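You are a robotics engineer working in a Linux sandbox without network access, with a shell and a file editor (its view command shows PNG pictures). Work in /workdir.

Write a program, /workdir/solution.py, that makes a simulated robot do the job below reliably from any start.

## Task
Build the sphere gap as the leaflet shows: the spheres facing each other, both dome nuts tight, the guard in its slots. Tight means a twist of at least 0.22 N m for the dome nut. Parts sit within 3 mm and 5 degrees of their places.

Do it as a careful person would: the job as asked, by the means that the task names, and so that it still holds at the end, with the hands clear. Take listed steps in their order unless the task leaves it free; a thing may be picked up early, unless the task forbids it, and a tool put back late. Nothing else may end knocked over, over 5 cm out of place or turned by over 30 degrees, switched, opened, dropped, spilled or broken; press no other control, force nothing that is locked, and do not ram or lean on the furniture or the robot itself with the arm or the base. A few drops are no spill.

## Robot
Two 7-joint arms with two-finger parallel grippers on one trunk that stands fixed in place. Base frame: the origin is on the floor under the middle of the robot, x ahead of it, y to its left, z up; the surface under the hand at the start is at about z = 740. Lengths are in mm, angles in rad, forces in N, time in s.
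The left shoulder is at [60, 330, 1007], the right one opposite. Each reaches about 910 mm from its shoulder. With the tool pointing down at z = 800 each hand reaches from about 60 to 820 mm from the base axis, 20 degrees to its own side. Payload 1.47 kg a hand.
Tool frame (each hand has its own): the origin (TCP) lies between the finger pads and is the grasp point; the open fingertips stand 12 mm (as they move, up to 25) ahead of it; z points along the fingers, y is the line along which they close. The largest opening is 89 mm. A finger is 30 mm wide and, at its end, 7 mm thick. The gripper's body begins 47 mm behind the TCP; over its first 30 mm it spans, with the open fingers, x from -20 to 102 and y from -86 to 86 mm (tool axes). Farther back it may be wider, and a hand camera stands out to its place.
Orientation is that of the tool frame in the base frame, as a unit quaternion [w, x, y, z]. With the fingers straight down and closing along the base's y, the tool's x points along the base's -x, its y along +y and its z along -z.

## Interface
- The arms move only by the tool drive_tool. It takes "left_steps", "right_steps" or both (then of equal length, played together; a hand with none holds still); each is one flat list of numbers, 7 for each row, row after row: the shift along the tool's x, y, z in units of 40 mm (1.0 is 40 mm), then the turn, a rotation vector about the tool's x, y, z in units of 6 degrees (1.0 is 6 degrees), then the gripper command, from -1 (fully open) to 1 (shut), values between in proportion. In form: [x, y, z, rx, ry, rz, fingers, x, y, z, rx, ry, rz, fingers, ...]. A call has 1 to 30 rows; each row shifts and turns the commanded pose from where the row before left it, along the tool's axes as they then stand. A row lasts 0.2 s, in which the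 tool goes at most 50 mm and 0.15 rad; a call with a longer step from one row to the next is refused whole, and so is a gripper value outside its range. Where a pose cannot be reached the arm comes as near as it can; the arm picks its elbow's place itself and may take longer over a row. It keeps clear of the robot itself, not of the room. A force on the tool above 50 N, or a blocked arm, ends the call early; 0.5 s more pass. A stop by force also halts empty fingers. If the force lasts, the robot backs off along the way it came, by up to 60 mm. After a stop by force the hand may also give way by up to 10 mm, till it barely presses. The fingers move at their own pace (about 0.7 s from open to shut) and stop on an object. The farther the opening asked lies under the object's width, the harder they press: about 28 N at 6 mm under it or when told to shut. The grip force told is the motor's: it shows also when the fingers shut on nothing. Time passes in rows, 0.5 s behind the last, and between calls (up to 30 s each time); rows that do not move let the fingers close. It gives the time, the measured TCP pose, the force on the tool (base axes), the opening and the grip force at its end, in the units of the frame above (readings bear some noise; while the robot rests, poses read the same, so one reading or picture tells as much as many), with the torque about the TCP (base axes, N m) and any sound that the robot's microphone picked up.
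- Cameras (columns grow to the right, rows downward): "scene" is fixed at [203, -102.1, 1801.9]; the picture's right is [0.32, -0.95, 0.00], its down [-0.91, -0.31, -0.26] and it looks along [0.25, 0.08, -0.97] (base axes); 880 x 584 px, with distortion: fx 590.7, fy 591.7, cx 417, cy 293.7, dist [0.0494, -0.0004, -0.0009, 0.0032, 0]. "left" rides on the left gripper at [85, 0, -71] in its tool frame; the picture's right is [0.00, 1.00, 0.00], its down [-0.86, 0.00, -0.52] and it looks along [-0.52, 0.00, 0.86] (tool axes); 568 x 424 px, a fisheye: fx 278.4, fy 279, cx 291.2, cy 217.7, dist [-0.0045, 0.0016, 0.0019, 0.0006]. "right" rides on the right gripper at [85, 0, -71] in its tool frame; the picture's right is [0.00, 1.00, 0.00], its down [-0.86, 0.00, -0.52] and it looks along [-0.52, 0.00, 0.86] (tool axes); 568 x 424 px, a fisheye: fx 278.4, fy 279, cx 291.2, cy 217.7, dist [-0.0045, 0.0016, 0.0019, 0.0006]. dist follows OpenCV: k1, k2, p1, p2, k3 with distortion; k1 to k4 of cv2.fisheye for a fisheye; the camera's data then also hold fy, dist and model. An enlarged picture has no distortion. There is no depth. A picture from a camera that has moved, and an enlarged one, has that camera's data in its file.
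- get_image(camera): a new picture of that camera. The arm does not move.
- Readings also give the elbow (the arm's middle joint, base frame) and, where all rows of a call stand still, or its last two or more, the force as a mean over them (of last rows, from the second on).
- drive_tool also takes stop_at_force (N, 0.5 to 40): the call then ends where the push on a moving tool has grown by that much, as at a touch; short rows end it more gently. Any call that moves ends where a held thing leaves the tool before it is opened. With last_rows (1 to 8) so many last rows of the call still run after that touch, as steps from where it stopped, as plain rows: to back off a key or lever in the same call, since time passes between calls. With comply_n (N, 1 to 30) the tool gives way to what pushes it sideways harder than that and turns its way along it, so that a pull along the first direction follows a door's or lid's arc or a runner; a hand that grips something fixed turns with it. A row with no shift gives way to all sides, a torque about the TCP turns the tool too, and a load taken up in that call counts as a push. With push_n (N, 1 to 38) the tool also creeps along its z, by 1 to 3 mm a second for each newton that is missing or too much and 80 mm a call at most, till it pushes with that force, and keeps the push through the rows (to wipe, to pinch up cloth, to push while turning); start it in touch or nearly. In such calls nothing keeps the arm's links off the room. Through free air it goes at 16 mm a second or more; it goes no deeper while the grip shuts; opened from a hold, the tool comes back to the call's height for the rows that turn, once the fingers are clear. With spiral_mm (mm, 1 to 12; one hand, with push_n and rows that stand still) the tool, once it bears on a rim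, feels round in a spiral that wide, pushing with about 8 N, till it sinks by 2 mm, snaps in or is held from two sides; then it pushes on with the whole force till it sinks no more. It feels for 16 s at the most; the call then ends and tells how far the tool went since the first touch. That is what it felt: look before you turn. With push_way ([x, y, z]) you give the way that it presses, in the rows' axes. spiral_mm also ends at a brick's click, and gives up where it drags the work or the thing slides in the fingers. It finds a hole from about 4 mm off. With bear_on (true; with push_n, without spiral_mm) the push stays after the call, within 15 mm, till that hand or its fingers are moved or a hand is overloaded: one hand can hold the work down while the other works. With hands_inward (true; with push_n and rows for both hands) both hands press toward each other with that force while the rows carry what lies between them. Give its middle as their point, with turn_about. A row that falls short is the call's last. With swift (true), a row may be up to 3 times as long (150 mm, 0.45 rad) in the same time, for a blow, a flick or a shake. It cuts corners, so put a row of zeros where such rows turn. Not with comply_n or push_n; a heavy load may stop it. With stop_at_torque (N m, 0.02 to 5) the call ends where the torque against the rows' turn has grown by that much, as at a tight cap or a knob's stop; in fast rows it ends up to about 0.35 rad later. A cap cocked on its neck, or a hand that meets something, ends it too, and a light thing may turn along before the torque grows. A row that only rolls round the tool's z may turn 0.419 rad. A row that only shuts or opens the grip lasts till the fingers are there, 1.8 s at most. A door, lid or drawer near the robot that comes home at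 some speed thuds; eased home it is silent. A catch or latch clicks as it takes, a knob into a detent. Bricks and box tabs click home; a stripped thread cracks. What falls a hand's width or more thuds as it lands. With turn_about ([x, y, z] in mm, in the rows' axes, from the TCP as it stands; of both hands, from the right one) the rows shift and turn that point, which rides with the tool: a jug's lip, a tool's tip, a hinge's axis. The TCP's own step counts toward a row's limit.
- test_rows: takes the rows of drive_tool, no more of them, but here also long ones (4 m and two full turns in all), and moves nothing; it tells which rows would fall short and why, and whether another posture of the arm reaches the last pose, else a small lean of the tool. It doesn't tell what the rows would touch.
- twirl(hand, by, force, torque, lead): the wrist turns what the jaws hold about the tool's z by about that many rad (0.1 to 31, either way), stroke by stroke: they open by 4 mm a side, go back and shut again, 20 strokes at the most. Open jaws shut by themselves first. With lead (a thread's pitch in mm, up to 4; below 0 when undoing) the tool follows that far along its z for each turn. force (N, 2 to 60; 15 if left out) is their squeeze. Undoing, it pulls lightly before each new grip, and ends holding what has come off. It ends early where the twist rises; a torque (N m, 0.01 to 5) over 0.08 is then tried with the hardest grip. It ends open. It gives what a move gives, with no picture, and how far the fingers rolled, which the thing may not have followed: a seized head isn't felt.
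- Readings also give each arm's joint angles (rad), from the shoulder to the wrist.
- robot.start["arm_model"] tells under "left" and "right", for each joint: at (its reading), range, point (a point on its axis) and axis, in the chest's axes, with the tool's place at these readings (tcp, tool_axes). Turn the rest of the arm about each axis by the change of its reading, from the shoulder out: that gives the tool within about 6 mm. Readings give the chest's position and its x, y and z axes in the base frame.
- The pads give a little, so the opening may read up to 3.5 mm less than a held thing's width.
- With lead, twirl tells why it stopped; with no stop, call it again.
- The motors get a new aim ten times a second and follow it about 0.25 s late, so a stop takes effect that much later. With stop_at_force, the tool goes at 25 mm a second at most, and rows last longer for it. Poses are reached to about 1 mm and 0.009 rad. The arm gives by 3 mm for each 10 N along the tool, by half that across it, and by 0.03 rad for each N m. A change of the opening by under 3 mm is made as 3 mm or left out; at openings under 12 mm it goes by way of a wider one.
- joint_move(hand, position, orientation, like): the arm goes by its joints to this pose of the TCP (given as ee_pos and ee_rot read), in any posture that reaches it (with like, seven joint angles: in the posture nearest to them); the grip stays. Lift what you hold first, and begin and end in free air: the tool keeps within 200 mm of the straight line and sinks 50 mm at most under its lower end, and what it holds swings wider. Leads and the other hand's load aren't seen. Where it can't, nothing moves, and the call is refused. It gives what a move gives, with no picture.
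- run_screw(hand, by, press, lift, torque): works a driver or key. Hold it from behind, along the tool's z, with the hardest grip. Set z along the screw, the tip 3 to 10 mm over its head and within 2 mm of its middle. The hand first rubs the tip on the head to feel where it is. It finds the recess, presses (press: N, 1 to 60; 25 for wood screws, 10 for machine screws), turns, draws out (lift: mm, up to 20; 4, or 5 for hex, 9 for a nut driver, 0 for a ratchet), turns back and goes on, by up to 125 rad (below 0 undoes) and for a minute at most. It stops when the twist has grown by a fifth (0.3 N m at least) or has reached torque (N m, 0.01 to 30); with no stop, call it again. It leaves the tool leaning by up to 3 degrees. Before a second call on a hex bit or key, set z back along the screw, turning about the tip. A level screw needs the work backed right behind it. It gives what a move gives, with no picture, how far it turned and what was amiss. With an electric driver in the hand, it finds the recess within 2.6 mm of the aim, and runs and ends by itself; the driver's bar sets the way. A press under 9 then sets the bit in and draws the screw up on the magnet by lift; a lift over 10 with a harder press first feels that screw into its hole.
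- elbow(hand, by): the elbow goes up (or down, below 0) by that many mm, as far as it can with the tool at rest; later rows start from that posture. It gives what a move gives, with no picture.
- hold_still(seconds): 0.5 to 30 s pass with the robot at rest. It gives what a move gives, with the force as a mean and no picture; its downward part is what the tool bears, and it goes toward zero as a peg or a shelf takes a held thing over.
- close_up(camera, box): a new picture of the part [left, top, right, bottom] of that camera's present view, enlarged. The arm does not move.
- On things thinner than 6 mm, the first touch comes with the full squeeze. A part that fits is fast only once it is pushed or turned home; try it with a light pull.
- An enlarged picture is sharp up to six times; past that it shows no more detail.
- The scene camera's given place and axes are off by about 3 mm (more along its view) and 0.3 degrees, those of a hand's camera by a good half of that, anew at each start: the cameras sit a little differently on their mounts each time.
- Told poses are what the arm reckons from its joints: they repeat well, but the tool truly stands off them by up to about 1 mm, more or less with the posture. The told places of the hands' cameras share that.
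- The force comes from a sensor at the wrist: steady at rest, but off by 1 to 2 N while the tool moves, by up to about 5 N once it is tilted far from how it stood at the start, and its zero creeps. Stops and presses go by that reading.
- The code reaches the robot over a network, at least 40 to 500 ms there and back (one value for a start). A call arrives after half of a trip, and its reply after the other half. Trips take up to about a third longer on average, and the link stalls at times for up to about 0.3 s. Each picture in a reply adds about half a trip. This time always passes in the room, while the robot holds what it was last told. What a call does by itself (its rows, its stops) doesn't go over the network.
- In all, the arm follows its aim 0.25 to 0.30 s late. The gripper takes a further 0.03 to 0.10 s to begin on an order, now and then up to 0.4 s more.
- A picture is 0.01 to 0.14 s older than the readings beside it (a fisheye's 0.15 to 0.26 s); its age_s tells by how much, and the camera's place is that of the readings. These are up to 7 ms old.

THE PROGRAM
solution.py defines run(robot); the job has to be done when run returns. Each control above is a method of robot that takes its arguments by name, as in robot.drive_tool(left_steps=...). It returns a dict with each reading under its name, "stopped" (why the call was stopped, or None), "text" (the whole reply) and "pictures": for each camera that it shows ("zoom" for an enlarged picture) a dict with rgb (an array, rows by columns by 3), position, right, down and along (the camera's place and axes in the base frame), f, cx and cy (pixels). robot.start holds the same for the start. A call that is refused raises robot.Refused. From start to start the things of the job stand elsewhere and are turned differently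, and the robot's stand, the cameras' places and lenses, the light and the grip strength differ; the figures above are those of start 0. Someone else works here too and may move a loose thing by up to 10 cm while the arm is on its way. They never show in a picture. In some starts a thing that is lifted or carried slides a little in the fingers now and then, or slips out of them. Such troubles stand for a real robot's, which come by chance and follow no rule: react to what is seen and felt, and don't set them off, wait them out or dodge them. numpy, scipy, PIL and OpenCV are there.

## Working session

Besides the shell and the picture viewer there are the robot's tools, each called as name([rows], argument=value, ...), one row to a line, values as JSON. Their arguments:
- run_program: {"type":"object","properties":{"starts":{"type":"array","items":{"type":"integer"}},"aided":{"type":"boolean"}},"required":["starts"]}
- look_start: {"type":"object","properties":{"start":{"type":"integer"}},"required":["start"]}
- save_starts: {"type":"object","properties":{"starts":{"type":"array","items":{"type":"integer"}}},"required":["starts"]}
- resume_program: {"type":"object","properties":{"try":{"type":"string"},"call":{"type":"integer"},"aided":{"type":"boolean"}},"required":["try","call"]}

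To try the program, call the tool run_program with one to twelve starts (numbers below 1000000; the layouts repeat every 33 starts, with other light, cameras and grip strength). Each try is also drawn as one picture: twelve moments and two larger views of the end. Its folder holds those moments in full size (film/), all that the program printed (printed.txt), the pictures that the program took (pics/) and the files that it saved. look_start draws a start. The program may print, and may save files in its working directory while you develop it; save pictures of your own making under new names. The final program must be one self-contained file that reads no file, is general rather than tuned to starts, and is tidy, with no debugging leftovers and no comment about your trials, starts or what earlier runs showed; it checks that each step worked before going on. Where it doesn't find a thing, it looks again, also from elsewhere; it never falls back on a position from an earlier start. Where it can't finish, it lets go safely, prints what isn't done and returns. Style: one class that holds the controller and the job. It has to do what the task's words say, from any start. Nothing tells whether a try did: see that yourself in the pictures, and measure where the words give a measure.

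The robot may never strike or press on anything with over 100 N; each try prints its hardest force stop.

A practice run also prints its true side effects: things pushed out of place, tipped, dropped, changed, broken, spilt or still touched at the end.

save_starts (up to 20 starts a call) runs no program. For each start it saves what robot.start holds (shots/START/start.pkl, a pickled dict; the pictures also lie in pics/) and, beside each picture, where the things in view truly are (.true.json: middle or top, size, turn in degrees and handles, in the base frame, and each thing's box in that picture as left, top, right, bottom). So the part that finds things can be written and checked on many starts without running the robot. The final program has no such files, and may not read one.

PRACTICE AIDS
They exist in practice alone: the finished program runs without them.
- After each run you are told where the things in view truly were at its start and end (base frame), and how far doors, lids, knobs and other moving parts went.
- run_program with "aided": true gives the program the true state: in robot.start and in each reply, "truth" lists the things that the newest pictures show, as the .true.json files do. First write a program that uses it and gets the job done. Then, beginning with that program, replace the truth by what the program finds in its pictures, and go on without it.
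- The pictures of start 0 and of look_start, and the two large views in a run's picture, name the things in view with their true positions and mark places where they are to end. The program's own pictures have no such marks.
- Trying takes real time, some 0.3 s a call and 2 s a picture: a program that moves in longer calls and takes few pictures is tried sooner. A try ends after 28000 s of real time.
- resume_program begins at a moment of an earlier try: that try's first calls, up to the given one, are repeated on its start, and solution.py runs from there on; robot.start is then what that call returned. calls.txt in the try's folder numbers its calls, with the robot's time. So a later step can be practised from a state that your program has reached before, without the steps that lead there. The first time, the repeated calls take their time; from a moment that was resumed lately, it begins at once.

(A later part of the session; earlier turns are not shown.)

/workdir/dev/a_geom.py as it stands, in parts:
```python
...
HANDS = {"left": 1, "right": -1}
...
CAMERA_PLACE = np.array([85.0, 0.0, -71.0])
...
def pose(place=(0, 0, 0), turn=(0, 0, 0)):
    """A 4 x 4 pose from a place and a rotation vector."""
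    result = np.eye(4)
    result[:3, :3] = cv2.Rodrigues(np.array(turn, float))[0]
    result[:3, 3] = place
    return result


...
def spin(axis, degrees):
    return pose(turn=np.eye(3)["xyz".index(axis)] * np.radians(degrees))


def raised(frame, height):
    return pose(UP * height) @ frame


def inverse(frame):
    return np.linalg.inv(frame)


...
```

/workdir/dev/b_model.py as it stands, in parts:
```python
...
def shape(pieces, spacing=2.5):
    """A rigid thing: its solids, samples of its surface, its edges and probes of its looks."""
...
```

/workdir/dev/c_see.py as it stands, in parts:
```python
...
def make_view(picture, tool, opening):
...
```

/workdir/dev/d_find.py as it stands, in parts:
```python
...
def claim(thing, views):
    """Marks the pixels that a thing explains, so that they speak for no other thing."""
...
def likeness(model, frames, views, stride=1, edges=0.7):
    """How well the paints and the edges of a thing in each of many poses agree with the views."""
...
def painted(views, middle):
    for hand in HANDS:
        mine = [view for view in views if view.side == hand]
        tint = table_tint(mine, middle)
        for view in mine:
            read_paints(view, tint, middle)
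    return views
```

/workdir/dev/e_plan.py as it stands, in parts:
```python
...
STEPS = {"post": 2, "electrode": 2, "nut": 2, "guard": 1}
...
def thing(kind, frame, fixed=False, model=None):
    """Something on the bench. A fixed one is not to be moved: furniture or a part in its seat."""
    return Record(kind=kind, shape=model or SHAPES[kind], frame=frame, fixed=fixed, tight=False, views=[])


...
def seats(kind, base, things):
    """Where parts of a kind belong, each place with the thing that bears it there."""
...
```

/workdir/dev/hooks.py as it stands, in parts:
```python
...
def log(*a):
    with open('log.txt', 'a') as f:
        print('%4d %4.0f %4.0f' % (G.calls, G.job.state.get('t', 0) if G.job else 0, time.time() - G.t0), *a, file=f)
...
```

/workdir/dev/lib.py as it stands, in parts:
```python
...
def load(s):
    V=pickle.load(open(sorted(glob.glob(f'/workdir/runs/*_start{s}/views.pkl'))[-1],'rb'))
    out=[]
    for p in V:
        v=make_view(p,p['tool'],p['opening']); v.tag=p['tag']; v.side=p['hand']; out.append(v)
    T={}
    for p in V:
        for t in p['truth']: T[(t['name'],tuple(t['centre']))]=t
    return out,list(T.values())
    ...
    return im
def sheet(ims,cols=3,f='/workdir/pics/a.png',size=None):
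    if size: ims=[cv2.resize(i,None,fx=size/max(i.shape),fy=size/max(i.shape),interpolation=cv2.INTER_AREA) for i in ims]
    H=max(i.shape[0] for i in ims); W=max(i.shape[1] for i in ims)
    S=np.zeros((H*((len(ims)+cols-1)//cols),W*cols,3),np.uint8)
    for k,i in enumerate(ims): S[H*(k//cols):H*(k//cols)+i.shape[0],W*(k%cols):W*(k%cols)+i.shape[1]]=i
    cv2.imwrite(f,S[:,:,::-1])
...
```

run_program(starts=[126,120])

```text
start 126: the program ran to its end; ended at 1245 s after 623 calls; force stops 1, the hardest at 50 N; side effects: gap nut1 was dropped, not set down; picture: runs/018_start126/film.png
truly, at the start (base frame, mm): electrode post middle [582.0, 188.0, 802.0], turned -3.0 degrees; sphere electrode middle [352.0, 306.0, 757.0], turned -61.0 degrees; electrode post middle [401.0, 113.0, 802.0], turned -145.0 degrees; sphere electrode middle [584.0, 310.0, 775.0], turned -167.0 degrees; spark guard middle [503.0, -187.0, 824.0], turned 104.0 degrees; dome nut middle [394.0, -109.0, 752.0], turned -86.0 degrees; dome nut middle [627.0, -253.0, 752.0], turned -142.0 degrees; arrester housing middle [560.0, -370.0, 791.0], turned -90.0 degrees; varistor middle [440.0, -350.0, 751.0], turned -90.0 degrees; varistor middle [440.0, -420.0, 751.0], turned -90.0 degrees; electrode holder middle [509.0, 289.0, 760.0], turned -90.0 degrees; varistor middle [440.0, -490.0, 751.0], turned -90.0 degrees; varistor middle [560.0, -470.0, 751.0], turned -90.0 degrees; leaflet middle [797.0, -39.0, 873.0], turned -85.0 degrees
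truly, at the end (base frame, mm): electrode post middle [540.0, 115.0, 818.0], turned -89.0 degrees; sphere electrode middle [374.0, 117.0, 799.0], turned 92.0 degrees; electrode post middle [376.0, 73.0, 778.0], turned -88.0 degrees; sphere electrode middle [379.0, -82.0, 757.0], turned -81.0 degrees; spark guard middle [503.0, -187.0, 824.0], turned 104.0 degrees; dome nut middle [373.0, 130.0, 811.0], turned -74.0 degrees; electrode holder middle [509.0, 289.0, 760.0], turned -90.0 degrees; leaflet middle [797.0, -39.0, 873.0], turned -85.0 degrees
Looking again, since the nut is not in its seat.
Looking again, since the left hand was stopped: stopped in row 9 (left hand): the force on the tool passed its limit at 50 N (the readings are from after the stop); the commanded pose is now the measured one.
Looking again, since there is no way for the electrode.
Looking again, since the fingers did not close on the post.
Looking again, since the fingers did not close on the post.
Looking again, since the fingers did not close on the post.
Looking again, since the fingers did not close on the post.
Looking again, since the post is not where it was.
Looking again, since the fingers did not close on the post.
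Looking again, since the fingers did not close on the post.
Not finished: the step 'post' and those after it are not done.

start 120: the program ran to its end; ended at 831 s after 424 calls; force stops 8, the hardest at 74 N; side effects: gap post1 on the floor; gap sphere1 on the floor; gap nut1 on the floor; gap sphere0 is still touched; gap nut0 is still touched; picture: runs/018_start120/film.png
truly, at the start (base frame, mm): electrode post middle [457.0, 140.0, 816.0], turned 155.0 degrees; sphere electrode middle [314.0, 234.0, 757.0], turned -60.0 degrees; electrode post middle [495.0, 65.0, 816.0], turned -47.0 degrees; sphere electrode middle [350.0, 87.0, 757.0], turned -127.0 degrees; spark guard middle [503.0, -222.0, 824.0], turned 47.0 degrees; dome nut middle [427.0, -119.0, 752.0], turned -99.0 degrees; dome nut middle [349.0, -287.0, 752.0], turned -82.0 degrees; arrester housing middle [510.0, -370.0, 791.0], turned -90.0 degrees; electrode holder middle [468.0, 259.0, 760.0], turned -90.0 degrees; varistor middle [390.0, -350.0, 751.0], turned -90.0 degrees; leaflet middle [702.0, -61.0, 873.0], turned -96.0 degrees; varistor middle [390.0, -420.0, 751.0], turned -90.0 degrees; varistor middle [510.0, -470.0, 751.0], turned -90.0 degrees; varistor middle [390.0, -490.0, 751.0], turned -90.0 degrees
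truly, at the end (base frame, mm): electrode post middle [338.0, -10.0, 801.0], turned -20.0 degrees; sphere electrode middle [345.0, 7.0, 846.0], turned -19.0 degrees; spark guard middle [490.0, 40.0, 838.0], turned 90.0 degrees; dome nut middle [343.0, 14.0, 862.0], turned -108.0 degrees; electrode holder middle [468.0, 259.0, 760.0], turned -90.0 degrees; varistor middle [390.0, -350.0, 751.0], turned -90.0 degrees; arrester housing middle [510.0, -370.0, 791.0], turned -90.0 degrees; varistor middle [390.0, -420.0, 751.0], turned -90.0 degrees; leaflet middle [702.0, -61.0, 873.0], turned -96.0 degrees; varistor middle [390.0, -490.0, 751.0], turned -90.0 degrees; varistor middle [510.0, -470.0, 751.0], turned -90.0 degrees
Looking again, since the left hand was stopped: stopped in row 6 (left hand): the held thing left the tool; the commanded pose is now the measured one.
Looking again, since the left hand was stopped: stopped in row 7 (left hand): the force on the tool passed its limit at 69 N (the readings are from after the stop); the commanded pose is now the measured one.
Looking again, since the left hand was stopped: stopped in row 4 (left hand): the force on the tool passed its limit at 74 N (the readings are from after the stop); the commanded pose is now the measured one.
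Looking again, since the left hand was stopped: stopped in row 4 (left hand): the force on the tool passed its limit at 69 N (the readings are from after the stop); the commanded pose is now the measured one.
Looking again, since the left hand was stopped: stopped in row 4 (left hand): the force on the tool passed its limit at 65 N (the readings are from after the stop); the commanded pose is now the measured one.
Looking again, since the left hand was stopped: stopped in row 4 (left hand): the force on the tool passed its limit at 59 N (the readings are from after the stop); the commanded pose is now the measured one.
Looking again, since the left hand was stopped: stopped in row 4 (left hand): the force on the tool passed its limit at 61 N (the readings are from after the stop); the commanded pose is now the measured one.
Looking again, since the left hand was stopped: stopped in row 4 (left hand): the force on the tool passed its limit at 72 N (the readings are from after the stop); the commanded pose is now the measured one.
Looking again, since the left hand was stopped: stopped in row 4 (left hand): the force on the tool passed its limit at 66 N (the readings are from after the stop); the commanded pose is now the measured one.
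Not finished: the step 'post' and those after it are not done.
```

```bash
cd /workdir/runs; cut -c1-260 018_start126/log.txt | head -70
```

```text
  22   24   38 base [538.9  39.9 740. ] {'left': (array([-0.6, -1.5, -1. ]), [0.04, -0.01, 0.01]), 'right': (array([-0.3,  2. , -1.2]), [-0.09, -0.08, -0.01])}
  23   30   58 survey base[538.9  39.9 756.6] t0 y90; leaflet[776.3 -40.2 872.8] t30 y-85; holder[507.4 289.1 760.2] t0 y-90; guard[ 502.7 -186.6  823.9] t0 y104; post[399.5 112.4 802.3] t1 y-145; post[581.1 188.6 802.2] t1 y-3; electrode[350.7 306.1 758.2] t8
  23   30   59 PLAN seat left post[581.1 188.6 802.2] t1 y-3 -> [538.6 114.9 756. ] cost 0.4 care 1.0 w24 open 44 depth 8 tilt 1/0 yaw 177/90
  26   52   75  confirm 1.2 ov002 d[-0.3 -0.4  0.1] r[-0.6  0.1  0.2] met 0.52 n9 fresh 0.52
  29   57   79  confirm 0.6 ov003 d[-0.2 -0.1 -0.3] r[-0.2  0.2  0.1] met 0.54 n2 fresh 0.47
  33   62   83  pick True width 24.1 [0.0, 0.1, 0.2]
  37   68   93  sight 1.4 ov004 d[-1.  -0.  -0.2] r[0.4 0.3 0.2] met 0.63 n2 w 24.1
  43   73  101  sight 0.5 ov005 d[-0.1 -0.3  0. ] r[-0.1  0.1 -0.4] met 0.64 n2 w 24.1
  47   80  107  lower 15.6 [0.3, 0.4, -1.8] stopped in row 8 (left hand): the force on the tool changed by as much as was asked; the commanded pose now lies on the row's line, as far along as the tool got
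  53   84  115  sight 0.5 ov006 d[0.  0.2 0.4] r[ 0.1 -0.1 -0.2] met 0.65 n2 w 24.1
  57   94  124  lower 0.2 [0.3, 1.7, -2.2] stopped in row 19 (left hand): the force on the tool changed by as much as was asked; the commanded pose now lies on the row's line, as far along as the tool got
  61   97  128  seated post#[539.1 115.6 818. ] t0 y-90 ov007 d[ 0.7  0.4 -0.2] r[-0.1 -0.1  0.3] met 0.59 n2
  63  107  135 PLAN seat left post[399.5 112.4 802.3] t1 y-145 -> [539.1 -35.  756. ] cost 0.6 care 1.0 w24 open 44 depth 8 tilt 1/0 yaw -145/-90
  66  112  141  confirm 1.5 ov008 d[ 0.1  0.5 -0.1] r[ 0.7 -0.6  0.6] met 0.50 n9 fresh 0.52
  69  118  145  confirm 0.6 ov009 d[-0.1  0.2 -0.5] r[ 0.2 -0.1  0.2] met 0.53 n2 fresh 0.47
  73  123  150  pick True width 24.1 [0.4, 0.1, 0.6]
  77  128  157  sight 2.9 ov010 d[-1.1  0.8  1.3] r[-0.4 -0.6 -1.4] met 0.60 n2 w 24.1
  83  133  164  sight 0.6 ov011 d[ 0.3 -0.1 -0.5] r[ 0.  -0.1  0.1] met 0.59 n2 w 24.1
  87  142  172  lower 0.6 [0.7, -0.2, -2.4] stopped in row 19 (left hand): the force on the tool changed by as much as was asked; the commanded pose now lies on the row's line, as far along as the tool got
  91  146  177  seated post#[539.  -35.3 818.7] t0 y-89 ov012 d[-0.2 -0.1  0.1] r[-0.1  0.   0.8] met 0.54 n2
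  93  151  183 PLAN seat left electrode[582.6 310.6 773.6] t90 y-167 -> [539.1 115.6 867. ] cost 1.5 care 1.0 w24 open 44 depth 9 tilt 0/1 yaw -167/-90
  96  159  189  confirm 0.9 ov013 d[-0.2 -0.3  0.2] r[-0.1  0.1  0.4] met 0.54 n9 fresh 0.52
  99  163  193  confirm 0.4 ov014 d[-0.4 -0.2 -0. ] r[0.2 0.1 0. ] met 0.56 n2 fresh 0.55
 103  169  197  pick True width 24.1 [0.3, 0.4, -0.2]
 107  176  207  sight 2.4 ov015 d[-1.4  1.  -0.7] r[-0.5 -0.   0.3] met 0.62 n2 w 24.1
 113  182  214  sight 3.2 ov016 d[-0.4  2.4  1.4] r[ 0.4 -0.   0. ] met 0.63 n2 w 23.4
 117  190  220  lower -0.6 [-0.2, 0.7, 0.0] stopped in row 18 (left hand): the force on the tool changed by as much as was asked; the commanded pose now lies on the row's line, as far along as the tool got
 121  194  225  seated electrode#[539.4 110.9 867.1] t90 y-90 ov017 d[ 0.1 -0.2  0.4] r[ 0.6 -0.  -0.4] met 0.63 n2
 123  199  230 PLAN seat left electrode[350.7 306.1 758.2] t84 y-61 -> [539.1 -35.2 867.7] cost 3.2 care 1.0 w24 open 44 depth 9 tilt 6/1 yaw -61/91
 126  206  235  confirm 4.7 ov018 d[ 0.7 -0.5 -2.9] r[1.3 0.8 0.1] met 0.53 n9 fresh 0.51
 129  210  239  confirm 1.0 ov019 d[0.2 0.3 0.4] r[ 0.4  0.1 -0. ] met 0.57 n2 fresh 0.57
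 133  215  243  pick True width 24.1 [0.1, 0.5, -0.7]
 138  227  256  sight 1.2 ov020 d[-0.8 -0.3  0.6] r[-0.3 -0.   0.2] met 0.59 n2 w 23.4
 144  233  262  sight 0.5 ov021 d[ 0.   0.4 -0.1] r[-0.1  0.  -0. ] met 0.58 n2 w 23.4
 148  242  270  lower -0.7 [-0.1, 0.9, -0.5] stopped in row 18 (left hand): the force on the tool changed by as much as was asked; the commanded pose now lies on the row's line, as far along as the tool got
 152  246  275  seated electrode#[539.  -31.3 867.2] t90 y91 ov022 d[-0.2  1.2  0. ] r[-0.3 -0.2  0.2] met 0.62 n2
 154  254  283 PLAN seat right nut[ 393.6 -109.4  751.9] t0 y-5 -> [539.1 -35.2 876.7] cost 1.1 care 1.0 w33 open 53 depth 7 tilt 0/0 yaw 90/89
 157  261  289  confirm 2.0 ov023 d[-0.   0.1 -1. ] r[ 3.   0.1 -0.1] met 0.61 n9 fresh 0.47
 160  266  293  confirm 1.1 ov024 d[0.  0.4 0.7] r[-1.1 -0.8 -0.5] met 0.61 n2 fresh 0.51
 164  271  298  pick True width 33.9 [0.2, -0.4, 0.1]
 168  276  307  sight 1.7 ov025 d[-0.5  0.3  0.9] r[ 2.  -0.2 -0. ] met 0.69 n2 w 33.9
 174  282  317  sight 1.2 ov026 d[-0.4 -0.8 -0.5] r[-0.6 -0.   0. ] met 0.62 n2 w 33.9
 178  289  324  lower 0.1 [-0.3, -0.4, 0.2] stopped in row 9 (right hand): the force on the tool changed by as much as was asked; the commanded pose now lies on the row's line, as far along as the tool got
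 182  292  331  seated nut#[539.1 -34.6 888.8] t0 y-6 ov027 d[-0.4 -0.2  0.1] r[ 0.  -0.3  0.1] met 0.61 n2
 194  321  365   roll 255.0 yaw 92.1 z 904.9 w 33.6 [0.4, -0.3, 0.2] [0.04, 0.07, 0.0] None
 196  326  369   roll -254.5 yaw -13.3 z 906.1 w 44.1 [0.6, -0.2, 0.6] [0.02, 0.07, 0.0] None
 201  337  387   roll 255.0 yaw 91.8 z 905.2 w 33.2 [-0.4, 0.0, -0.3] [0.06, 0.06, 0.0] None
 203  342  392   roll -254.9 yaw -13.2 z 905.5 w 44.1 [0.5, -0.3, 0.2] [0.02, 0.06, 0.0] None
 208  356  410   roll 255.0 yaw 91.5 z 904.7 w 33.9 [0.7, -0.6, -0.3] [0.06, 0.11, 0.0] None
 210  361  415   roll -255.2 yaw -13.1 z 904.9 w 44.1 [1.0, 0.0, -0.4] [-0.01, 0.15, 0.01] None
 215  373  433   roll 255.0 yaw 91.8 z 906.2 w 33.2 [-1.2, 1.4, 1.1] [0.1, 0.12, 0.03] None
 217  378  438   roll -255.0 yaw -13.2 z 906.0 w 44.1 [0.0, -0.8, -0.1] [0.11, -0.02, 0.0] None
 222  385  448   roll 255.0 yaw -66.7 z 905.6 w 33.2 [0.4, -0.6, 0.4] [0.02, 0.03, -0.01] stopped in row 6 (right hand): the torque grew by the amount asked; the commanded pose is now the measured one
 223  386  450   roll 1.2 yaw -67.6 z 905.6 w 33.2 [0.2, -0.7, 0.0] [0.1, 0.1, 0.02] None
 224  387  452   roll 1.2 yaw -68.6 z 905.6 w 33.2 [-0.1, -1.0, -0.1] [0.07, 0.03, 0.14] None
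 225  388  453   roll 1.2 yaw -69.8 z 905.6 w 33.2 [-0.1, -1.1, 0.3] [0.05, 0.02, 0.23] None
 226  389  455   roll 1.2 yaw -71.0 z 905.7 w 32.9 [0.0, -1.1, 0.2] [0.06, 0.07, 0.27] None
 227  390  457   roll 1.2 yaw -72.2 z 905.8 w 32.9 [-0.6, -1.2, 0.2] [0.05, 0.04, 0.27] None
 228  392  459   roll 1.2 yaw -73.3 z 905.9 w 32.9 [-1.6, -2.2, 0.8] [0.0, 0.1, 0.32] None
 229  393  461   roll 1.2 yaw -74.4 z 906.0 w 32.9 [-1.9, -2.7, 0.6] [0.03, 0.1, 0.32] None
 230  394  463   roll 1.2 yaw -75.5 z 906.1 w 32.9 [-0.9, -2.0, 0.4] [0.05, 0.06, 0.33] None
 231  395  465   roll -1.0 yaw -75.2 z 906.2 w 32.9 [-1.3, -1.9, 2.8] [-0.03, 0.16, -0.01] None
 232  396  467   roll -1.5 yaw -73.7 z 906.5 w 32.9 [-0.1, -1.0, 2.6] [0.0, 0.06, -0.01] None
 236  407  478  tightened True
 236  407  480 PLAN seat right nut[ 627.3 -252.4  751.9] t0 y85 -> [539.1 115.6 876. ] cost 1.6 care 1.0 w33 open 53 depth 7 tilt 0/0 yaw -135/-104
 239  415  489  confirm 3.1 ov028 d[-0.3 -0.  -1.5] r[-4.3  2.2  0.2] met 0.62 n9 fresh 0.50
 242  419  494  confirm 1.1 ov029 d[-0.3  0.   1. ] r[-0.2  0.1 -0.1] met 0.62 n2 fresh 0.51
 246  425  500  pick True width 33.6 [0.4, -0.4, 0.1]
 250  432  517  sight 1.9 ov030 d[-0.5  1.5  0.1] r[-1.7  0.7 -0. ] met 0.56 n2 w 33.6
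 256  439  527  sight 7.4 ov031 d[ 0.4  1.3 -0.3] r[-22.4   5.5  -0. ] met 0.64 n2 w 33.6
```

```bash
cd /workdir/runs; cut -c1-240 018_start120/log.txt | head -120 | tail -85
```

```text
 146  276  299  confirm 2.8 ov022 d[ 0.1  0.1 -2.1] r[ 0.9 -2.  -0. ] met 0.63 n9 fresh 0.49
 149  280  303  confirm 1.3 ov023 d[ 0.1 -0.1  0.9] r[-0.2  1.2  0.3] met 0.66 n2 fresh 0.57
 153  286  308  pick True width 33.9 [0.5, 0.1, 0.1]
 157  291  319  sight 3.1 ov024 d[0.7 1.5 0.4] r[ 4.3 -2.1 -0. ] met 0.71 n2 w 33.9
 163  298  329  sight 0.9 ov025 d[-0.3 -0.4 -0.1] r[ 1.6 -0.7  0. ] met 0.74 n2 w 33.9
 167  306  339  lower -1.5 [0.5, -0.3, 0.6] stopped in row 10 (right hand): the force on the tool changed by as much as was asked; the commanded pose now lies on the row's line, as far along as the tool got
 171  309  346  seated nut#[490.2 -34.2 888.2] t0 y80 ov026 d[ 0.4 -0.4  1.4] r[ 0.1 -0.1 -0. ] met 0.69 n2
 183  341  379   roll 255.0 yaw 94.8 z 905.9 w 33.6 [0.3, -0.1, -0.6] [-0.04, 0.07, 0.0] None
 185  345  384   roll -254.7 yaw -10.3 z 906.0 w 44.0 [0.6, 0.3, -0.3] [-0.05, 0.08, -0.01] None
 190  358  401   roll 255.0 yaw 94.5 z 904.9 w 33.9 [0.3, 0.5, -0.2] [-0.07, -0.01, -0.02] None
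 192  363  407   roll -254.7 yaw -10.4 z 905.3 w 44.5 [0.6, 0.5, 0.1] [-0.07, 0.09, -0.01] None
 197  375  426   roll 255.0 yaw 94.6 z 904.9 w 33.6 [0.4, 0.3, -0.2] [-0.04, 0.05, 0.01] None
 199  380  430   roll -254.9 yaw -10.3 z 905.3 w 44.0 [0.6, 0.3, -0.2] [-0.05, 0.08, 0.0] None
 204  392  448   roll 255.0 yaw 94.6 z 905.4 w 33.6 [1.0, 1.0, 0.0] [-0.05, 0.12, 0.0] None
 206  398  453   roll -254.9 yaw -10.7 z 903.7 w 44.8 [0.4, 0.3, 0.1] [-0.04, 0.06, -0.01] None
 211  406  464   roll 255.0 yaw -76.7 z 907.9 w 31.6 [-0.7, 0.1, 3.1] [-0.04, 0.08, -0.18] stopped in row 8 (right hand): the torque grew by the amount asked; the commanded pose is now the measured one
 212  407  466   roll 1.2 yaw -77.1 z 907.9 w 31.6 [-1.0, -0.1, 4.0] [-0.09, 0.11, 0.02] None
 213  409  467   roll 1.2 yaw -78.2 z 907.9 w 31.6 [-0.9, 0.1, 3.8] [-0.1, 0.13, 0.02] None
 214  410  469   roll 1.2 yaw -79.4 z 907.9 w 31.6 [-0.8, -0.2, 4.0] [-0.07, 0.12, 0.03] None
 215  411  471   roll 1.2 yaw -80.8 z 908.0 w 31.6 [-0.9, -0.4, 4.3] [-0.09, 0.12, 0.07] None
 216  412  473   roll 1.2 yaw -81.6 z 908.0 w 31.6 [-0.8, -0.6, 4.3] [-0.06, 0.13, 0.07] None
 217  413  475   roll 1.2 yaw -83.1 z 908.0 w 31.6 [-0.7, -0.8, 4.0] [-0.07, 0.09, 0.17] None
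 218  414  477   roll 1.2 yaw -84.0 z 908.0 w 31.6 [-0.7, -1.0, 4.5] [-0.05, 0.11, 0.22] None
 219  415  479   roll 1.2 yaw -85.2 z 908.0 w 31.6 [-0.8, -0.9, 4.3] [-0.08, 0.08, 0.26] None
 220  416  481   roll 1.2 yaw -86.3 z 908.0 w 31.6 [-1.0, -0.9, 4.3] [-0.08, 0.08, 0.28] None
 221  418  483   roll 1.2 yaw -87.4 z 908.1 w 31.6 [-0.4, -0.9, 4.6] [-0.08, 0.17, 0.31] None
 222  419  485   roll 1.2 yaw -88.5 z 908.1 w 31.6 [-0.8, -0.9, 4.4] [-0.06, 0.1, 0.31] None
 223  420  487   roll 1.2 yaw -89.7 z 908.2 w 31.1 [-0.2, -0.6, 4.1] [-0.09, 0.15, 0.39] None
 224  421  489   roll -1.0 yaw -89.6 z 908.2 w 31.1 [-0.5, -0.5, 4.1] [-0.05, 0.14, -0.05] None
 225  422  491   roll -1.5 yaw -88.2 z 908.2 w 31.1 [-0.4, -0.1, 4.2] [-0.16, 0.11, -0.04] None
 229  433  503  tightened True
 229  433  506 PLAN seat right nut[ 348.7 -287.9  751.9] t0 y-5 -> [489.3 116.2 876.7] cost 4.9 care 1.0 w33 open 53 depth 4 tilt 15/15 yaw 60/101
 232  439  514  confirm 2.2 ov027 d[ 0.5  0.6 -1.2] r[ 2.1 -0.3 -0.2] met 0.65 n9 fresh 0.54
 235  445  520  confirm 1.2 ov028 d[-0.1 -0.1  0.6] r[ 1.5 -1.3 -0.1] met 0.65 n2 fresh 0.53
 239  451  526  pick True width 33.6 [0.2, 0.2, 0.1]
 243  460  541  sight 2.5 ov029 d[-0.6  1.5  1.4] r[-1.3 -0.3 -0. ] met 0.67 n2 w 33.6
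 249  466  552  sight 4.1 ov030 d[-0.6  1.9 -3.4] r[ 0.3 -0.  -0.1] met 0.62 n2 w 33.6
 253  474  560  lower -3.5 [0.4, -0.2, 1.7] None
 257  478  566  seated nut#[489.3 117.  886.9] t1 y36 ov031 d[0.3 0.1 1.7] r[ 0.4 -0.  -0. ] met 0.54 n2
 269  509  602   roll 255.0 yaw 33.6 z 905.4 w 33.6 [0.0, -0.2, -0.1] [0.01, 0.01, 0.03] None
 271  514  606   roll -255.0 yaw -71.4 z 906.3 w 44.0 [0.2, 0.0, -0.1] [-0.01, 0.04, 0.01] None
 276  527  625   roll 255.0 yaw 33.6 z 905.4 w 33.9 [0.8, -0.3, -0.8] [-0.02, -0.03, 0.02] None
 278  532  629   roll -255.0 yaw -71.3 z 905.8 w 44.0 [0.0, 0.5, -0.1] [-0.06, 0.0, 0.01] None
 283  545  646   roll 255.0 yaw 33.5 z 904.6 w 33.6 [-0.1, 0.0, 0.0] [-0.03, -0.03, 0.03] None
 285  550  651   roll -255.2 yaw -71.4 z 905.3 w 44.0 [0.3, -0.3, 0.1] [0.03, 0.06, 0.02] None
 290  564  672   roll 255.0 yaw 33.6 z 905.8 w 33.3 [0.0, -1.1, 0.1] [-0.12, -0.06, 0.04] None
 292  569  676   roll -255.0 yaw -70.9 z 905.8 w 44.8 [-0.2, 0.3, 0.2] [-0.05, -0.02, 0.01] None
 297  577  686   roll 255.0 yaw -135.2 z 907.2 w 32.5 [1.1, 0.0, 1.5] [-0.03, 0.03, -0.16] stopped in row 7 (left hand): the torque grew by the amount asked; the commanded pose is now the measured one
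 298  578  688   roll 1.2 yaw -136.0 z 907.1 w 32.5 [0.6, 0.2, 2.7] [-0.04, 0.06, 0.05] None
 299  579  690   roll 1.2 yaw -137.1 z 907.1 w 32.5 [0.2, 0.3, 3.0] [-0.06, 0.04, 0.07] None
 300  580  692   roll 1.2 yaw -138.2 z 907.1 w 32.5 [0.1, 0.3, 3.1] [-0.06, 0.02, 0.06] None
 301  582  694   roll 1.2 yaw -139.7 z 907.1 w 32.5 [0.6, 0.3, 3.3] [-0.02, 0.05, 0.08] None
 302  583  696   roll 1.2 yaw -140.6 z 907.1 w 32.5 [0.2, 0.6, 3.5] [-0.01, 0.03, 0.08] None
 303  584  698   roll 1.2 yaw -141.8 z 907.2 w 32.5 [0.1, 0.2, 3.4] [0.0, 0.03, 0.19] None
 304  585  699   roll 1.2 yaw -142.8 z 907.3 w 32.5 [0.2, 0.1, 2.8] [-0.02, 0.04, 0.25] None
 305  586  701   roll 1.2 yaw -143.9 z 907.4 w 31.9 [0.0, -0.2, 3.0] [-0.02, 0.0, 0.28] None
 306  587  703   roll 1.2 yaw -145.0 z 907.5 w 31.9 [0.1, -0.3, 3.0] [-0.04, 0.03, 0.27] None
 307  588  705   roll 1.2 yaw -146.2 z 907.6 w 31.9 [0.2, -0.5, 3.0] [-0.04, 0.05, 0.31] None
 308  590  708   roll 1.2 yaw -147.2 z 907.7 w 31.6 [1.7, -0.1, 2.7] [-0.04, -0.01, 0.31] None
 309  591  710   roll 1.2 yaw -148.6 z 907.4 w 31.6 [-0.3, 0.6, 5.6] [0.0, 0.11, 0.37] None
 310  592  712   roll -1.0 yaw -148.3 z 907.4 w 31.6 [-0.4, 1.0, 5.7] [0.0, 0.06, -0.04] None
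 311  593  714   roll -1.5 yaw -146.9 z 907.4 w 31.6 [-0.7, 0.8, 5.6] [-0.04, 0.07, -0.02] None
 315  602  722  tightened True
 315  602  723 PLAN seat right guard[ 502.8 -221.6  824. ] t0 y47 -> [489.5  41.  754. ] cost 0.7 care 1.0 w68 open 88 depth 12 tilt 0/0 yaw 47/90
 318  607  729  confirm 3.0 ov032 d[-0.2  0.2 -2.9] r[0.1 0.1 0.2] met 0.48 n9 fresh 0.49
 321  611  736  confirm 0.7 ov033 d[ 0.   0.  -0.5] r[-0.   0.1  0.1] met 0.51 n2 fresh 0.51
 325  618  742  pick True width 68.0 [1.1, 0.6, -0.1]
 329  624  756  sight 1.4 ov034 d[0.2 0.9 0.4] r[ 0.2  0.2 -0.1] met 0.61 n2 w 68.0
 335  633  770  sight 1.7 ov035 d[-0.1  0.7  0.9] r[-0.  -0.4  0.4] met 0.56 n2 w 68.0
 339  641  780  lower -1.9 [-0.2, 1.2, 3.0] None
 343  645  787  seated guard#[490.2  40.3 836. ] t0 y90 ov036 d[ 0.2 -0.9  0. ] r[-0.3 -0.  -0.1] met 0.51 n2
 363  682  845 survey base[489.5  41.  756.6] t0 y90; leaflet[682.3 -57.8 872.4] t30 y-96; holder[466.7 261.  760.5] t0 y-90; guard#[490.2  40.3 836. ] t0 y90; post[490.5 117.7 818.7] t4 y87; post[491.  -36.4 818.6] t4 y90; electrode[489.5 
 363  682  850 PLAN PARK left nut[490.  116.1 882. ] t1 y171 -> [329.3  80.3 740. ] cost 5.4 care 1.0 w33 open 53 depth 7 tilt 1/0 yaw 81/75
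 366  709  874  confirm 0.8 ov038 d[-0.1  0.2  0.2] r[ 1.2 -0.2  0.3] met 0.63 n9 fresh 0.46
 369  714  880  confirm 1.6 ov039 d[-0.1 -0.5  1.2] r[ 1.   0.5 -0.4] met 0.67 n2 fresh 0.56
 373  719  885  pick True width 33.6 [0.6, 0.2, 0.0]
 375  723  893 STOP drive_tool stopped in row 6 (left hand): the held thing left the tool; the commanded pose is now the measured one
 375  723  893 TROUBLE in carry_to the left hand was stopped: stopped in row 6 (left hand): the held thing left the tool; the commanded pose is now the measured one ov040 d[-0.  -0.2  0.2] r[-0.  0. -0.] met 0.56 n1
 395  761  958 survey base[489.5  41.  756.6] t0 y90; leaflet[682.3 -57.8 872.4] t30 y-96; holder[466.7 261.  760.5] t0 y-90; post[490.6 -36.  816.6] t3 y90; electrode[489.7 -31.  865.3] t90 y89; nut[490.  -34.8 882.2] t0 y40
 395  761  963 PLAN PARK left nut[490.  -34.8 882.2] t0 y40 -> [329.7   0.3 740. ] cost 5.5 care 1.0 w33 open 53 depth 7 tilt 0/0 yaw 94/90
 398  789  988  confirm 1.7 ov042 d[0.  0.1 0.4] r[ 3.5 -0.7 -0.3] met 0.61 n9 fresh 0.52
 401  794  994  confirm 1.8 ov043 d[ 0.1 -0.2  1.1] r[2.2 0.4 0.2] met 0.65 n2 fresh 0.53
 405  800 1001  pick True width 33.6 [0.0, -0.1, 0.1]
 409  804 1014  sight 4.6 ov044 d[ 0.1 -0.2 -2.8] r[ 5.8 -0.2 -0. ] met 0.65 n2 w 33.3
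 410  808 1019 STOP drive_tool stopped in row 7 (left hand): the force on the tool passed its limit at 69 N (the readings are from after the stop); the commanded pose is now the measured one
```

```bash
cd /workdir/runs; cut -c1-420 018_start126/log.txt | sed -n 71,90p; cat > /workdir/dev/ov.py <<'EOF'
import sys,glob,cv2,numpy as np
run=sorted(glob.glob('/workdir/runs/*'+sys.argv[1]+'*'))[-1]; ims=[cv2.imread(glob.glob(f'{run}/ov{int(n):03d}_*')[0]) for n in sys.argv[2].split(',')]
W=int(sys.argv[3]) if len(sys.argv)>3 else 1700
rows=[[]]
for n,i in zip(sys.argv[2].split(','),ims):
    cv2.putText(i,n,(4,20),0,0.7,(0,255,255),2)
    if sum(j.shape[1] for j in rows[-1])+i.shape[1]>W and rows[-1]: rows.append([])
    rows[-1].append(i)
W=max(sum(j.shape[1] for j in r) for r in rows); out=[]
for r in rows:
    S=np.zeros((max(j.shape[0] for j in r),W,3),np.uint8); x=0
    for j in r: S[:j.shape[0],x:x+j.shape[1]]=j; x+=j.shape[1]
    out.append(S)
cv2.imwrite('/workdir/pics/a.png',np.vstack(out))
EOF
python3 /workdir/dev/ov.py 018_start126 25,30,31,32,33,34
```

```text
 260  447  540  lower 1.2 [0.7, -0.5, -0.9] stopped in row 9 (right hand): the force on the tool changed by as much as was asked; the commanded pose now lies on the row's line, as far along as the tool got
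 264  450  547 TROUBLE in check_seated the nut is not in its seat ov032 d[ 2.5 -0.2 -2. ] r[-0.4  0.5  0. ] met 0.18 n2
 282  486  610 survey base[538.9  39.9 756.6] t0 y90; leaflet[776.3 -40.2 872.8] t30 y-85; holder[507.4 289.1 760.2] t0 y-90; guard[ 502.7 -186.7  823.9] t0 y104; post[537.8 -35.  819.5] t3 y91; post#[539.1 115.6 818. ] t0 y-90; electrode#[539.4 110.9 867.1] t90 y-90; electrode[540.3 -30.9 866.3] t90 y90; nut[539.7 -35.3 883.1] t0 y39
 282  486  631 PLAN PARK left nut[539.7 -35.3 883.1] t0 y39 -> [379.   -0.6 740. ] cost 5.3 care 1.0 w33 open 53 depth 7 tilt 0/0 yaw -89/-90
 285  522  664  confirm 0.5 ov034 d[-0.3 -0.   0.1] r[-0.3 -0.6  0.1] met 0.62 n9 fresh 0.43
 288  526  669  confirm 1.4 ov035 d[-0.3 -0.2  0. ] r[-3.6  0.2  0.2] met 0.56 n2 fresh 0.43
 292  531  675  pick True width 33.6 [0.8, 1.1, -0.8]
 296  535  685  sight 1.8 ov036 d[-0.1 -0.4  0.8] r[ 3.2  0.1 -0. ] met 0.69 n2 w 33.6
 297  539  690 STOP drive_tool stopped in row 9 (left hand): the force on the tool passed its limit at 50 N (the readings are from after the stop); the commanded pose is now the measured one
 297  539  690 TROUBLE in lower the left hand was stopped: stopped in row 9 (left hand): the force on the tool passed its limit at 50 N (the readings are from after the stop); the commanded pose is now the measured one ov037 d[-0.1 -0.4  0.8] r[ 3.2  0.1 -0. ] met 0.69 n2
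 320  574  779 survey base[538.9  39.9 756.6] t0 y90; leaflet[776.3 -40.2 872.8] t30 y-85; holder[507.4 289.1 760.2] t0 y-90; guard[ 502.6 -186.5  823.9] t0 y104; post[375.6  79.2 775.6] t56 y94; post[540.  115.2 820.2] t3 y90; electrode[539.  110.4 866.4] t90 y-92; electrode[326.  131.6 767.2] t99 y8
 320  574  790 PLAN PARK left electrode[539.  110.4 866.4] t90 y-92 -> [378.5 -76.2 756.2] cost 6.3 care 1.0 w24 open 44 depth 6 tilt 14/4 yaw -92/-80
 323  607  808  confirm 0.6 ov039 d[-0.  -0.2  0.1] r[0.3 0.1 0.2] met 0.58 n9 fresh 0.58
 326  612  814  confirm 0.7 ov040 d[ 0.  -0.4 -0.4] r[-0.   0.3  0.1] met 0.65 n2 fresh 0.65
 330  617  821  pick True width 23.4 [0.9, 0.6, -1.1]
 330  617  821 TROUBLE in carry_to there is no way for the electrode ov041 d[-0.  -0.1 -0.3] r[0. 0. 0.] met 0.65 n1
 355  653  912 survey base[538.9  39.9 756.6] t0 y90; leaflet[776.3 -40.2 872.8] t30 y-85; holder[507.4 289.1 760.2] t0 y-90; guard[ 502.5 -186.3  823.9] t0 y104; post[375.8  75.4 776.9] t59 y94; post#[537.8 115.  819.4] t3 y88; electrode#[538.7 110.5 866.4] t89 y-91; electrode[324.9 136.6 762.3] t85 y3; nut[515.3  65.3 754.6] t70 y-4
 355  653  915 PLAN seat left post[375.8  75.4 776.9] t59 y94 -> [539.1 -35.  756. ] cost 4.6 care 1.0 w24 open 44 depth 8 tilt 29/30 yaw -87/90
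 358  678  924  confirm 8.1 ov043 d[ 0.1  3.7 -1.5] r[3.9 0.1 0. ] met 0.48 n3 fresh 0.30
 358  678  924  pick False width 44.4 [1.1, 0.8, -0.7]
```

View /workdir/pics/a.png

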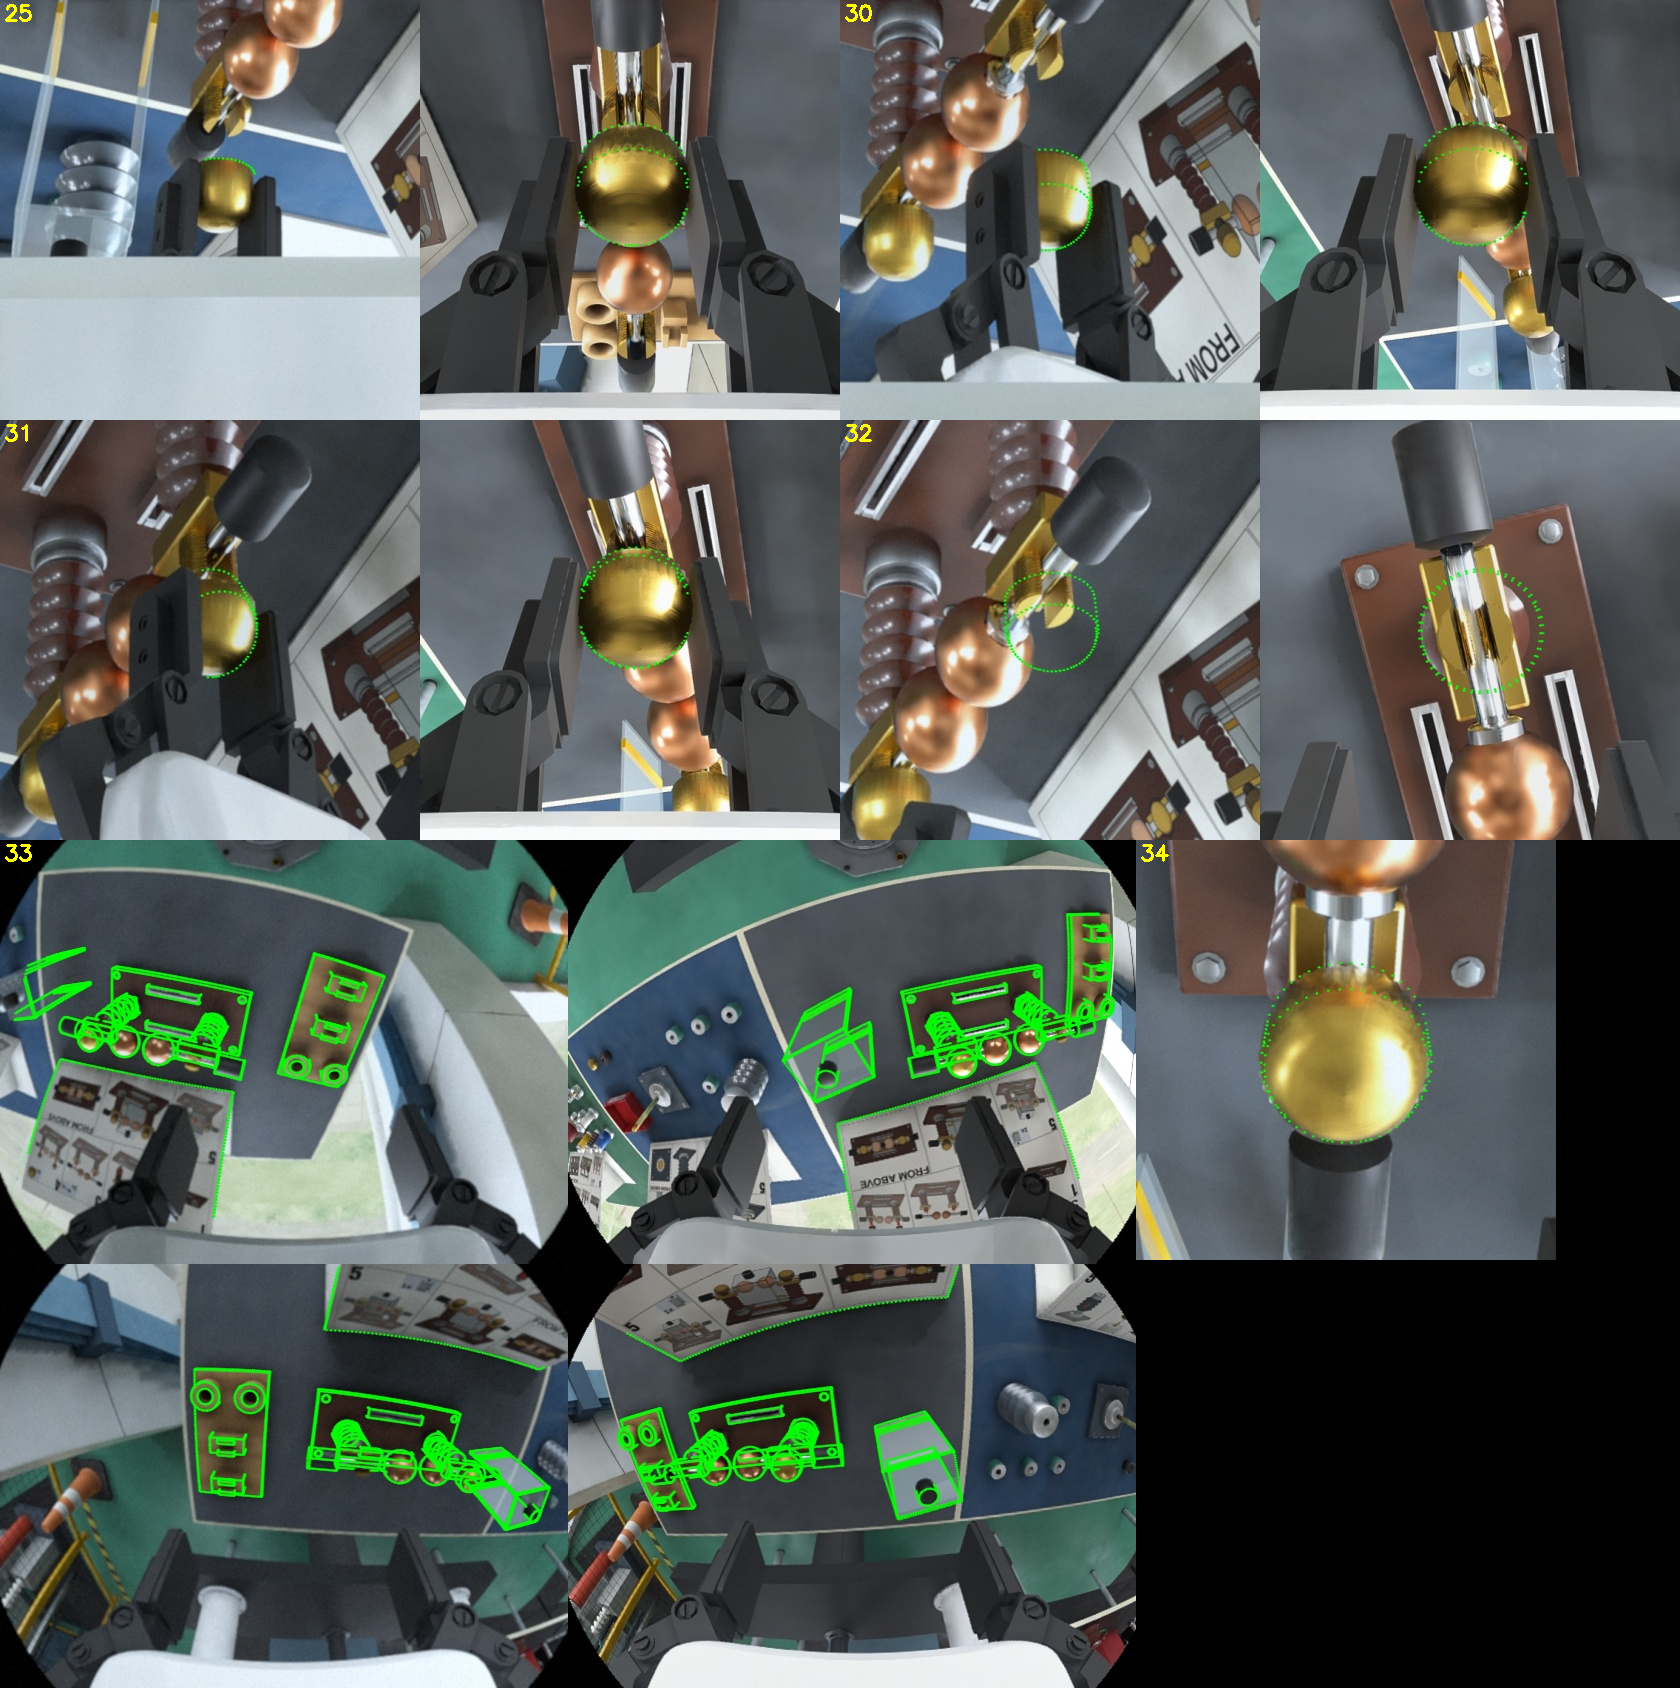

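```bash
cd /workdir/runs; ls 018_start120/pics | wc -l; ls 018_start120/pics | sed -n '1,6p;300,330p' | tr '\n' ' '; cat 018_start120/pics/$(ls 018_start120/pics | grep json | sed -n 8p); echo; sed -n '344,350p' 018_start120/calls.txt | cut -c1-200; grep -n survey 018_start120/log.txt | cut -c1-700 | sed -n 2p; du -sh 018*; df -h /workdir | tail -1
```

```text
202
000_left.json 000_left.png 000_right.json 000_right.png 000_scene.json 000_scene.png {"position": [295.9, 189.7, 1145.9], "right": [-0.2657, 0.964, -0.0026], "down": [0.8291, 0.2298, 0.5098], "along": [0.4921, 0.1332, -0.8603], "f": 278.4, "cx": 291.2, "cy": 217.7, "fy": 279.0, "dist": [-0.0045, 0.0016, 0.0019, 0.0006], "model": "fisheye", "age_s": 0.207}
344 647.4 s drive_tool
345 651.0 s drive_tool
346 652.2 s drive_tool
347 653.3 s drive_tool
348 655.3 s drive_tool
349 656.4 s drive_tool
350 663.4 s drive_tool
107: 363  682  845 survey base[489.5  41.  756.6] t0 y90; leaflet[682.3 -57.8 872.4] t30 y-96; holder[466.7 261.  760.5] t0 y-90; guard#[490.2  40.3 836. ] t0 y90; post[490.5 117.7 818.7] t4 y87; post[491.  -36.4 818.6] t4 y90; electrode[489.5 -30.6 865.4] t90 y89; electrode[490.1 110.2 865.3] t90 y-91; nut[490.2 -34.6 882.3] t0 y40; nut[490.  116.1 882. ] t1 y171
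50M	018_start120
90M	018_start126
/dev/vda        252G  3.5G   78G   5% /
```

```bash
cd /workdir/runs; ls 018_start120/pics | grep -v zoom | grep json | tr '\n' ' '; echo; ls 018_start126/pics | grep -v zoom | grep json | tr '\n' ' ' | cut -c1-900; echo; sed -n '351,366p' 018_start120/calls.txt | tr '\n' ';'
```

```text
000_left.json 000_right.json 000_scene.json 002_left.json 003_right.json 005_left.json 007_right.json 009_left.json 010_right.json 015_left.json 016_right.json 019_left.json 020_right.json 025_left.json 026_right.json 397_left.json 398_right.json 400_left.json 401_right.json 403_left.json 404_right.json 406_left.json 407_right.json 429_left.json 430_right.json 434_left.json 435_right.json 437_left.json 438_right.json 440_left.json 441_right.json 
000_left.json 000_right.json 000_scene.json 002_left.json 003_right.json 005_left.json 007_right.json 009_left.json 010_right.json 015_left.json 016_right.json 019_left.json 020_right.json 025_left.json 026_right.json 311_left.json 312_right.json 314_left.json 315_right.json 318_left.json 319_right.json 321_left.json 322_right.json 349_left.json 350_right.json 353_left.json 354_right.json 356_left.json 357_right.json 359_left.json 360_right.json 384_left.json 385_right.json 388_left.json 389_right.json 391_left.json 392_right.json 394_left.json 395_right.json 429_left.json 430_right.json 433_left.json 434_right.json 436_left.json 437_right.json 439_left.json 440_right.json 520_left.json 521_right.json 524_left.json 525_right.json 527_left.json 528_right.json 530_left.json 531_right.json 558_left.json 559_right.json 563_left.json 564_right.json 566_left.json 567_right.json 569_left.json 5

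351 665.4 s drive_tool;352 665.7 s get_image;353 666.4 s get_image;354 669.8 s drive_tool;355 670.1 s get_image;356 670.7 s get_image;357 674.2 s drive_tool;358 674.6 s get_image;359 675.2 s get_image;360 678.8 s drive_tool;361 679.2 s get_image;362 679.8 s get_image;363 681.8 s drive_tool;364 708.1 s drive_tool;365 709.2 s drive_tool;366 709.6 s close_up;
```

```bash
cd /workdir/dev; cat >> lib.py <<'EOF'
import json,re
def run_views(run,k):
    """the k-th tour of eight wide views of a run (0 = the first full one), painted"""
    run=sorted(glob.glob(f'/workdir/runs/*{run}*'))[-1]; fs=[f for f in sorted(glob.glob(run+'/pics/*_left.json')+glob.glob(run+'/pics/*_right.json')) if '/000_' not in f][4:][8*k:8*k+8]
    L=open(run+'/log.txt').readline(); B=pose([float(x) for x in re.search(r'base \[(.*?)\]',L)[1].split()])@spin('z',90)
    M=dict(zip(HANDS,[pose(eval('['+a+']'),np.radians(eval(b))) for a,b in re.findall(r'array\(\[(.*?)\]\), (\[.*?\])',L)]))
    C=pose(CAMERA_PLACE); C[:3,:3]=Rotation.from_matrix(np.array([[0,1,0],[-.857,0,-.515],[-.515,0,.857]]).T).as_matrix(); V=[]
    for f in fs:
        p=json.load(open(f)); p['rgb']=cv2.imread(f[:-4]+'png')[:,:,::-1]; v=make_view(p,np.eye(4),89.); v.tool=v.told@inverse(C); v.side=f.split('_')[-1][:-5]; v.camera=v.told@M[v.side]; V.append(v)
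    return painted(V,B[:3,3]),thing('base',B,True)
EOF
cat > t13.py <<'EOF'
from lib import *
for run,k in (('018_start120',0),('018_start120',1),('018_start120',2),('018_start126',0),('018_start126',1),('018_start126',2)):
    V,base=run_views(run,k); claim(base,V); built=[]; out=''
    for kind in STEPS:
        for seat in seats(kind,base,built):
            F=raised(seat.frame,-4*(kind=='nut')); t=thing(kind,F,True)
            out+=' %s %.2f/%.2f'%(kind[0],likeness(t.shape,F[None],V)[0],likeness(t.shape,F[None],V,1,0)[0]); built.append(t)
    print(run,k,out)
EOF
timeout 200 python3 t13.py
```

```text
018_start120 0  p 0.08/-0.03 p 0.03/-0.07 e 0.01/-0.11 e 0.00/-0.08 n 0.08/-0.04 n -0.03/-0.10 g 0.07/-0.11
018_start120 1  p 0.32/0.16 p 0.32/0.17 e 0.32/0.09 e 0.35/0.11 n 0.77/0.39 n 0.80/0.40 g 0.50/0.22
018_start120 2  p 0.02/-0.08 p 0.34/0.18 e 0.00/-0.09 e 0.35/0.10 n 0.02/-0.09 n 0.76/0.38 g 0.18/-0.01
018_start126 0  p 0.02/-0.09 p 0.02/-0.09 e 0.00/-0.09 e -0.00/-0.08 n -0.04/-0.12 n -0.08/-0.12 g 0.07/-0.10
018_start126 1  p 0.31/0.13 p 0.41/0.23 e 0.56/0.22 e 0.49/0.19 n 0.19/0.07 n 0.86/0.45 g 0.09/-0.09
018_start126 2  p 0.33/0.15 p 0.01/-0.10 e 0.56/0.22 e 0.01/-0.07 n 0.20/0.08 n -0.07/-0.12 g 0.08/-0.09
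```

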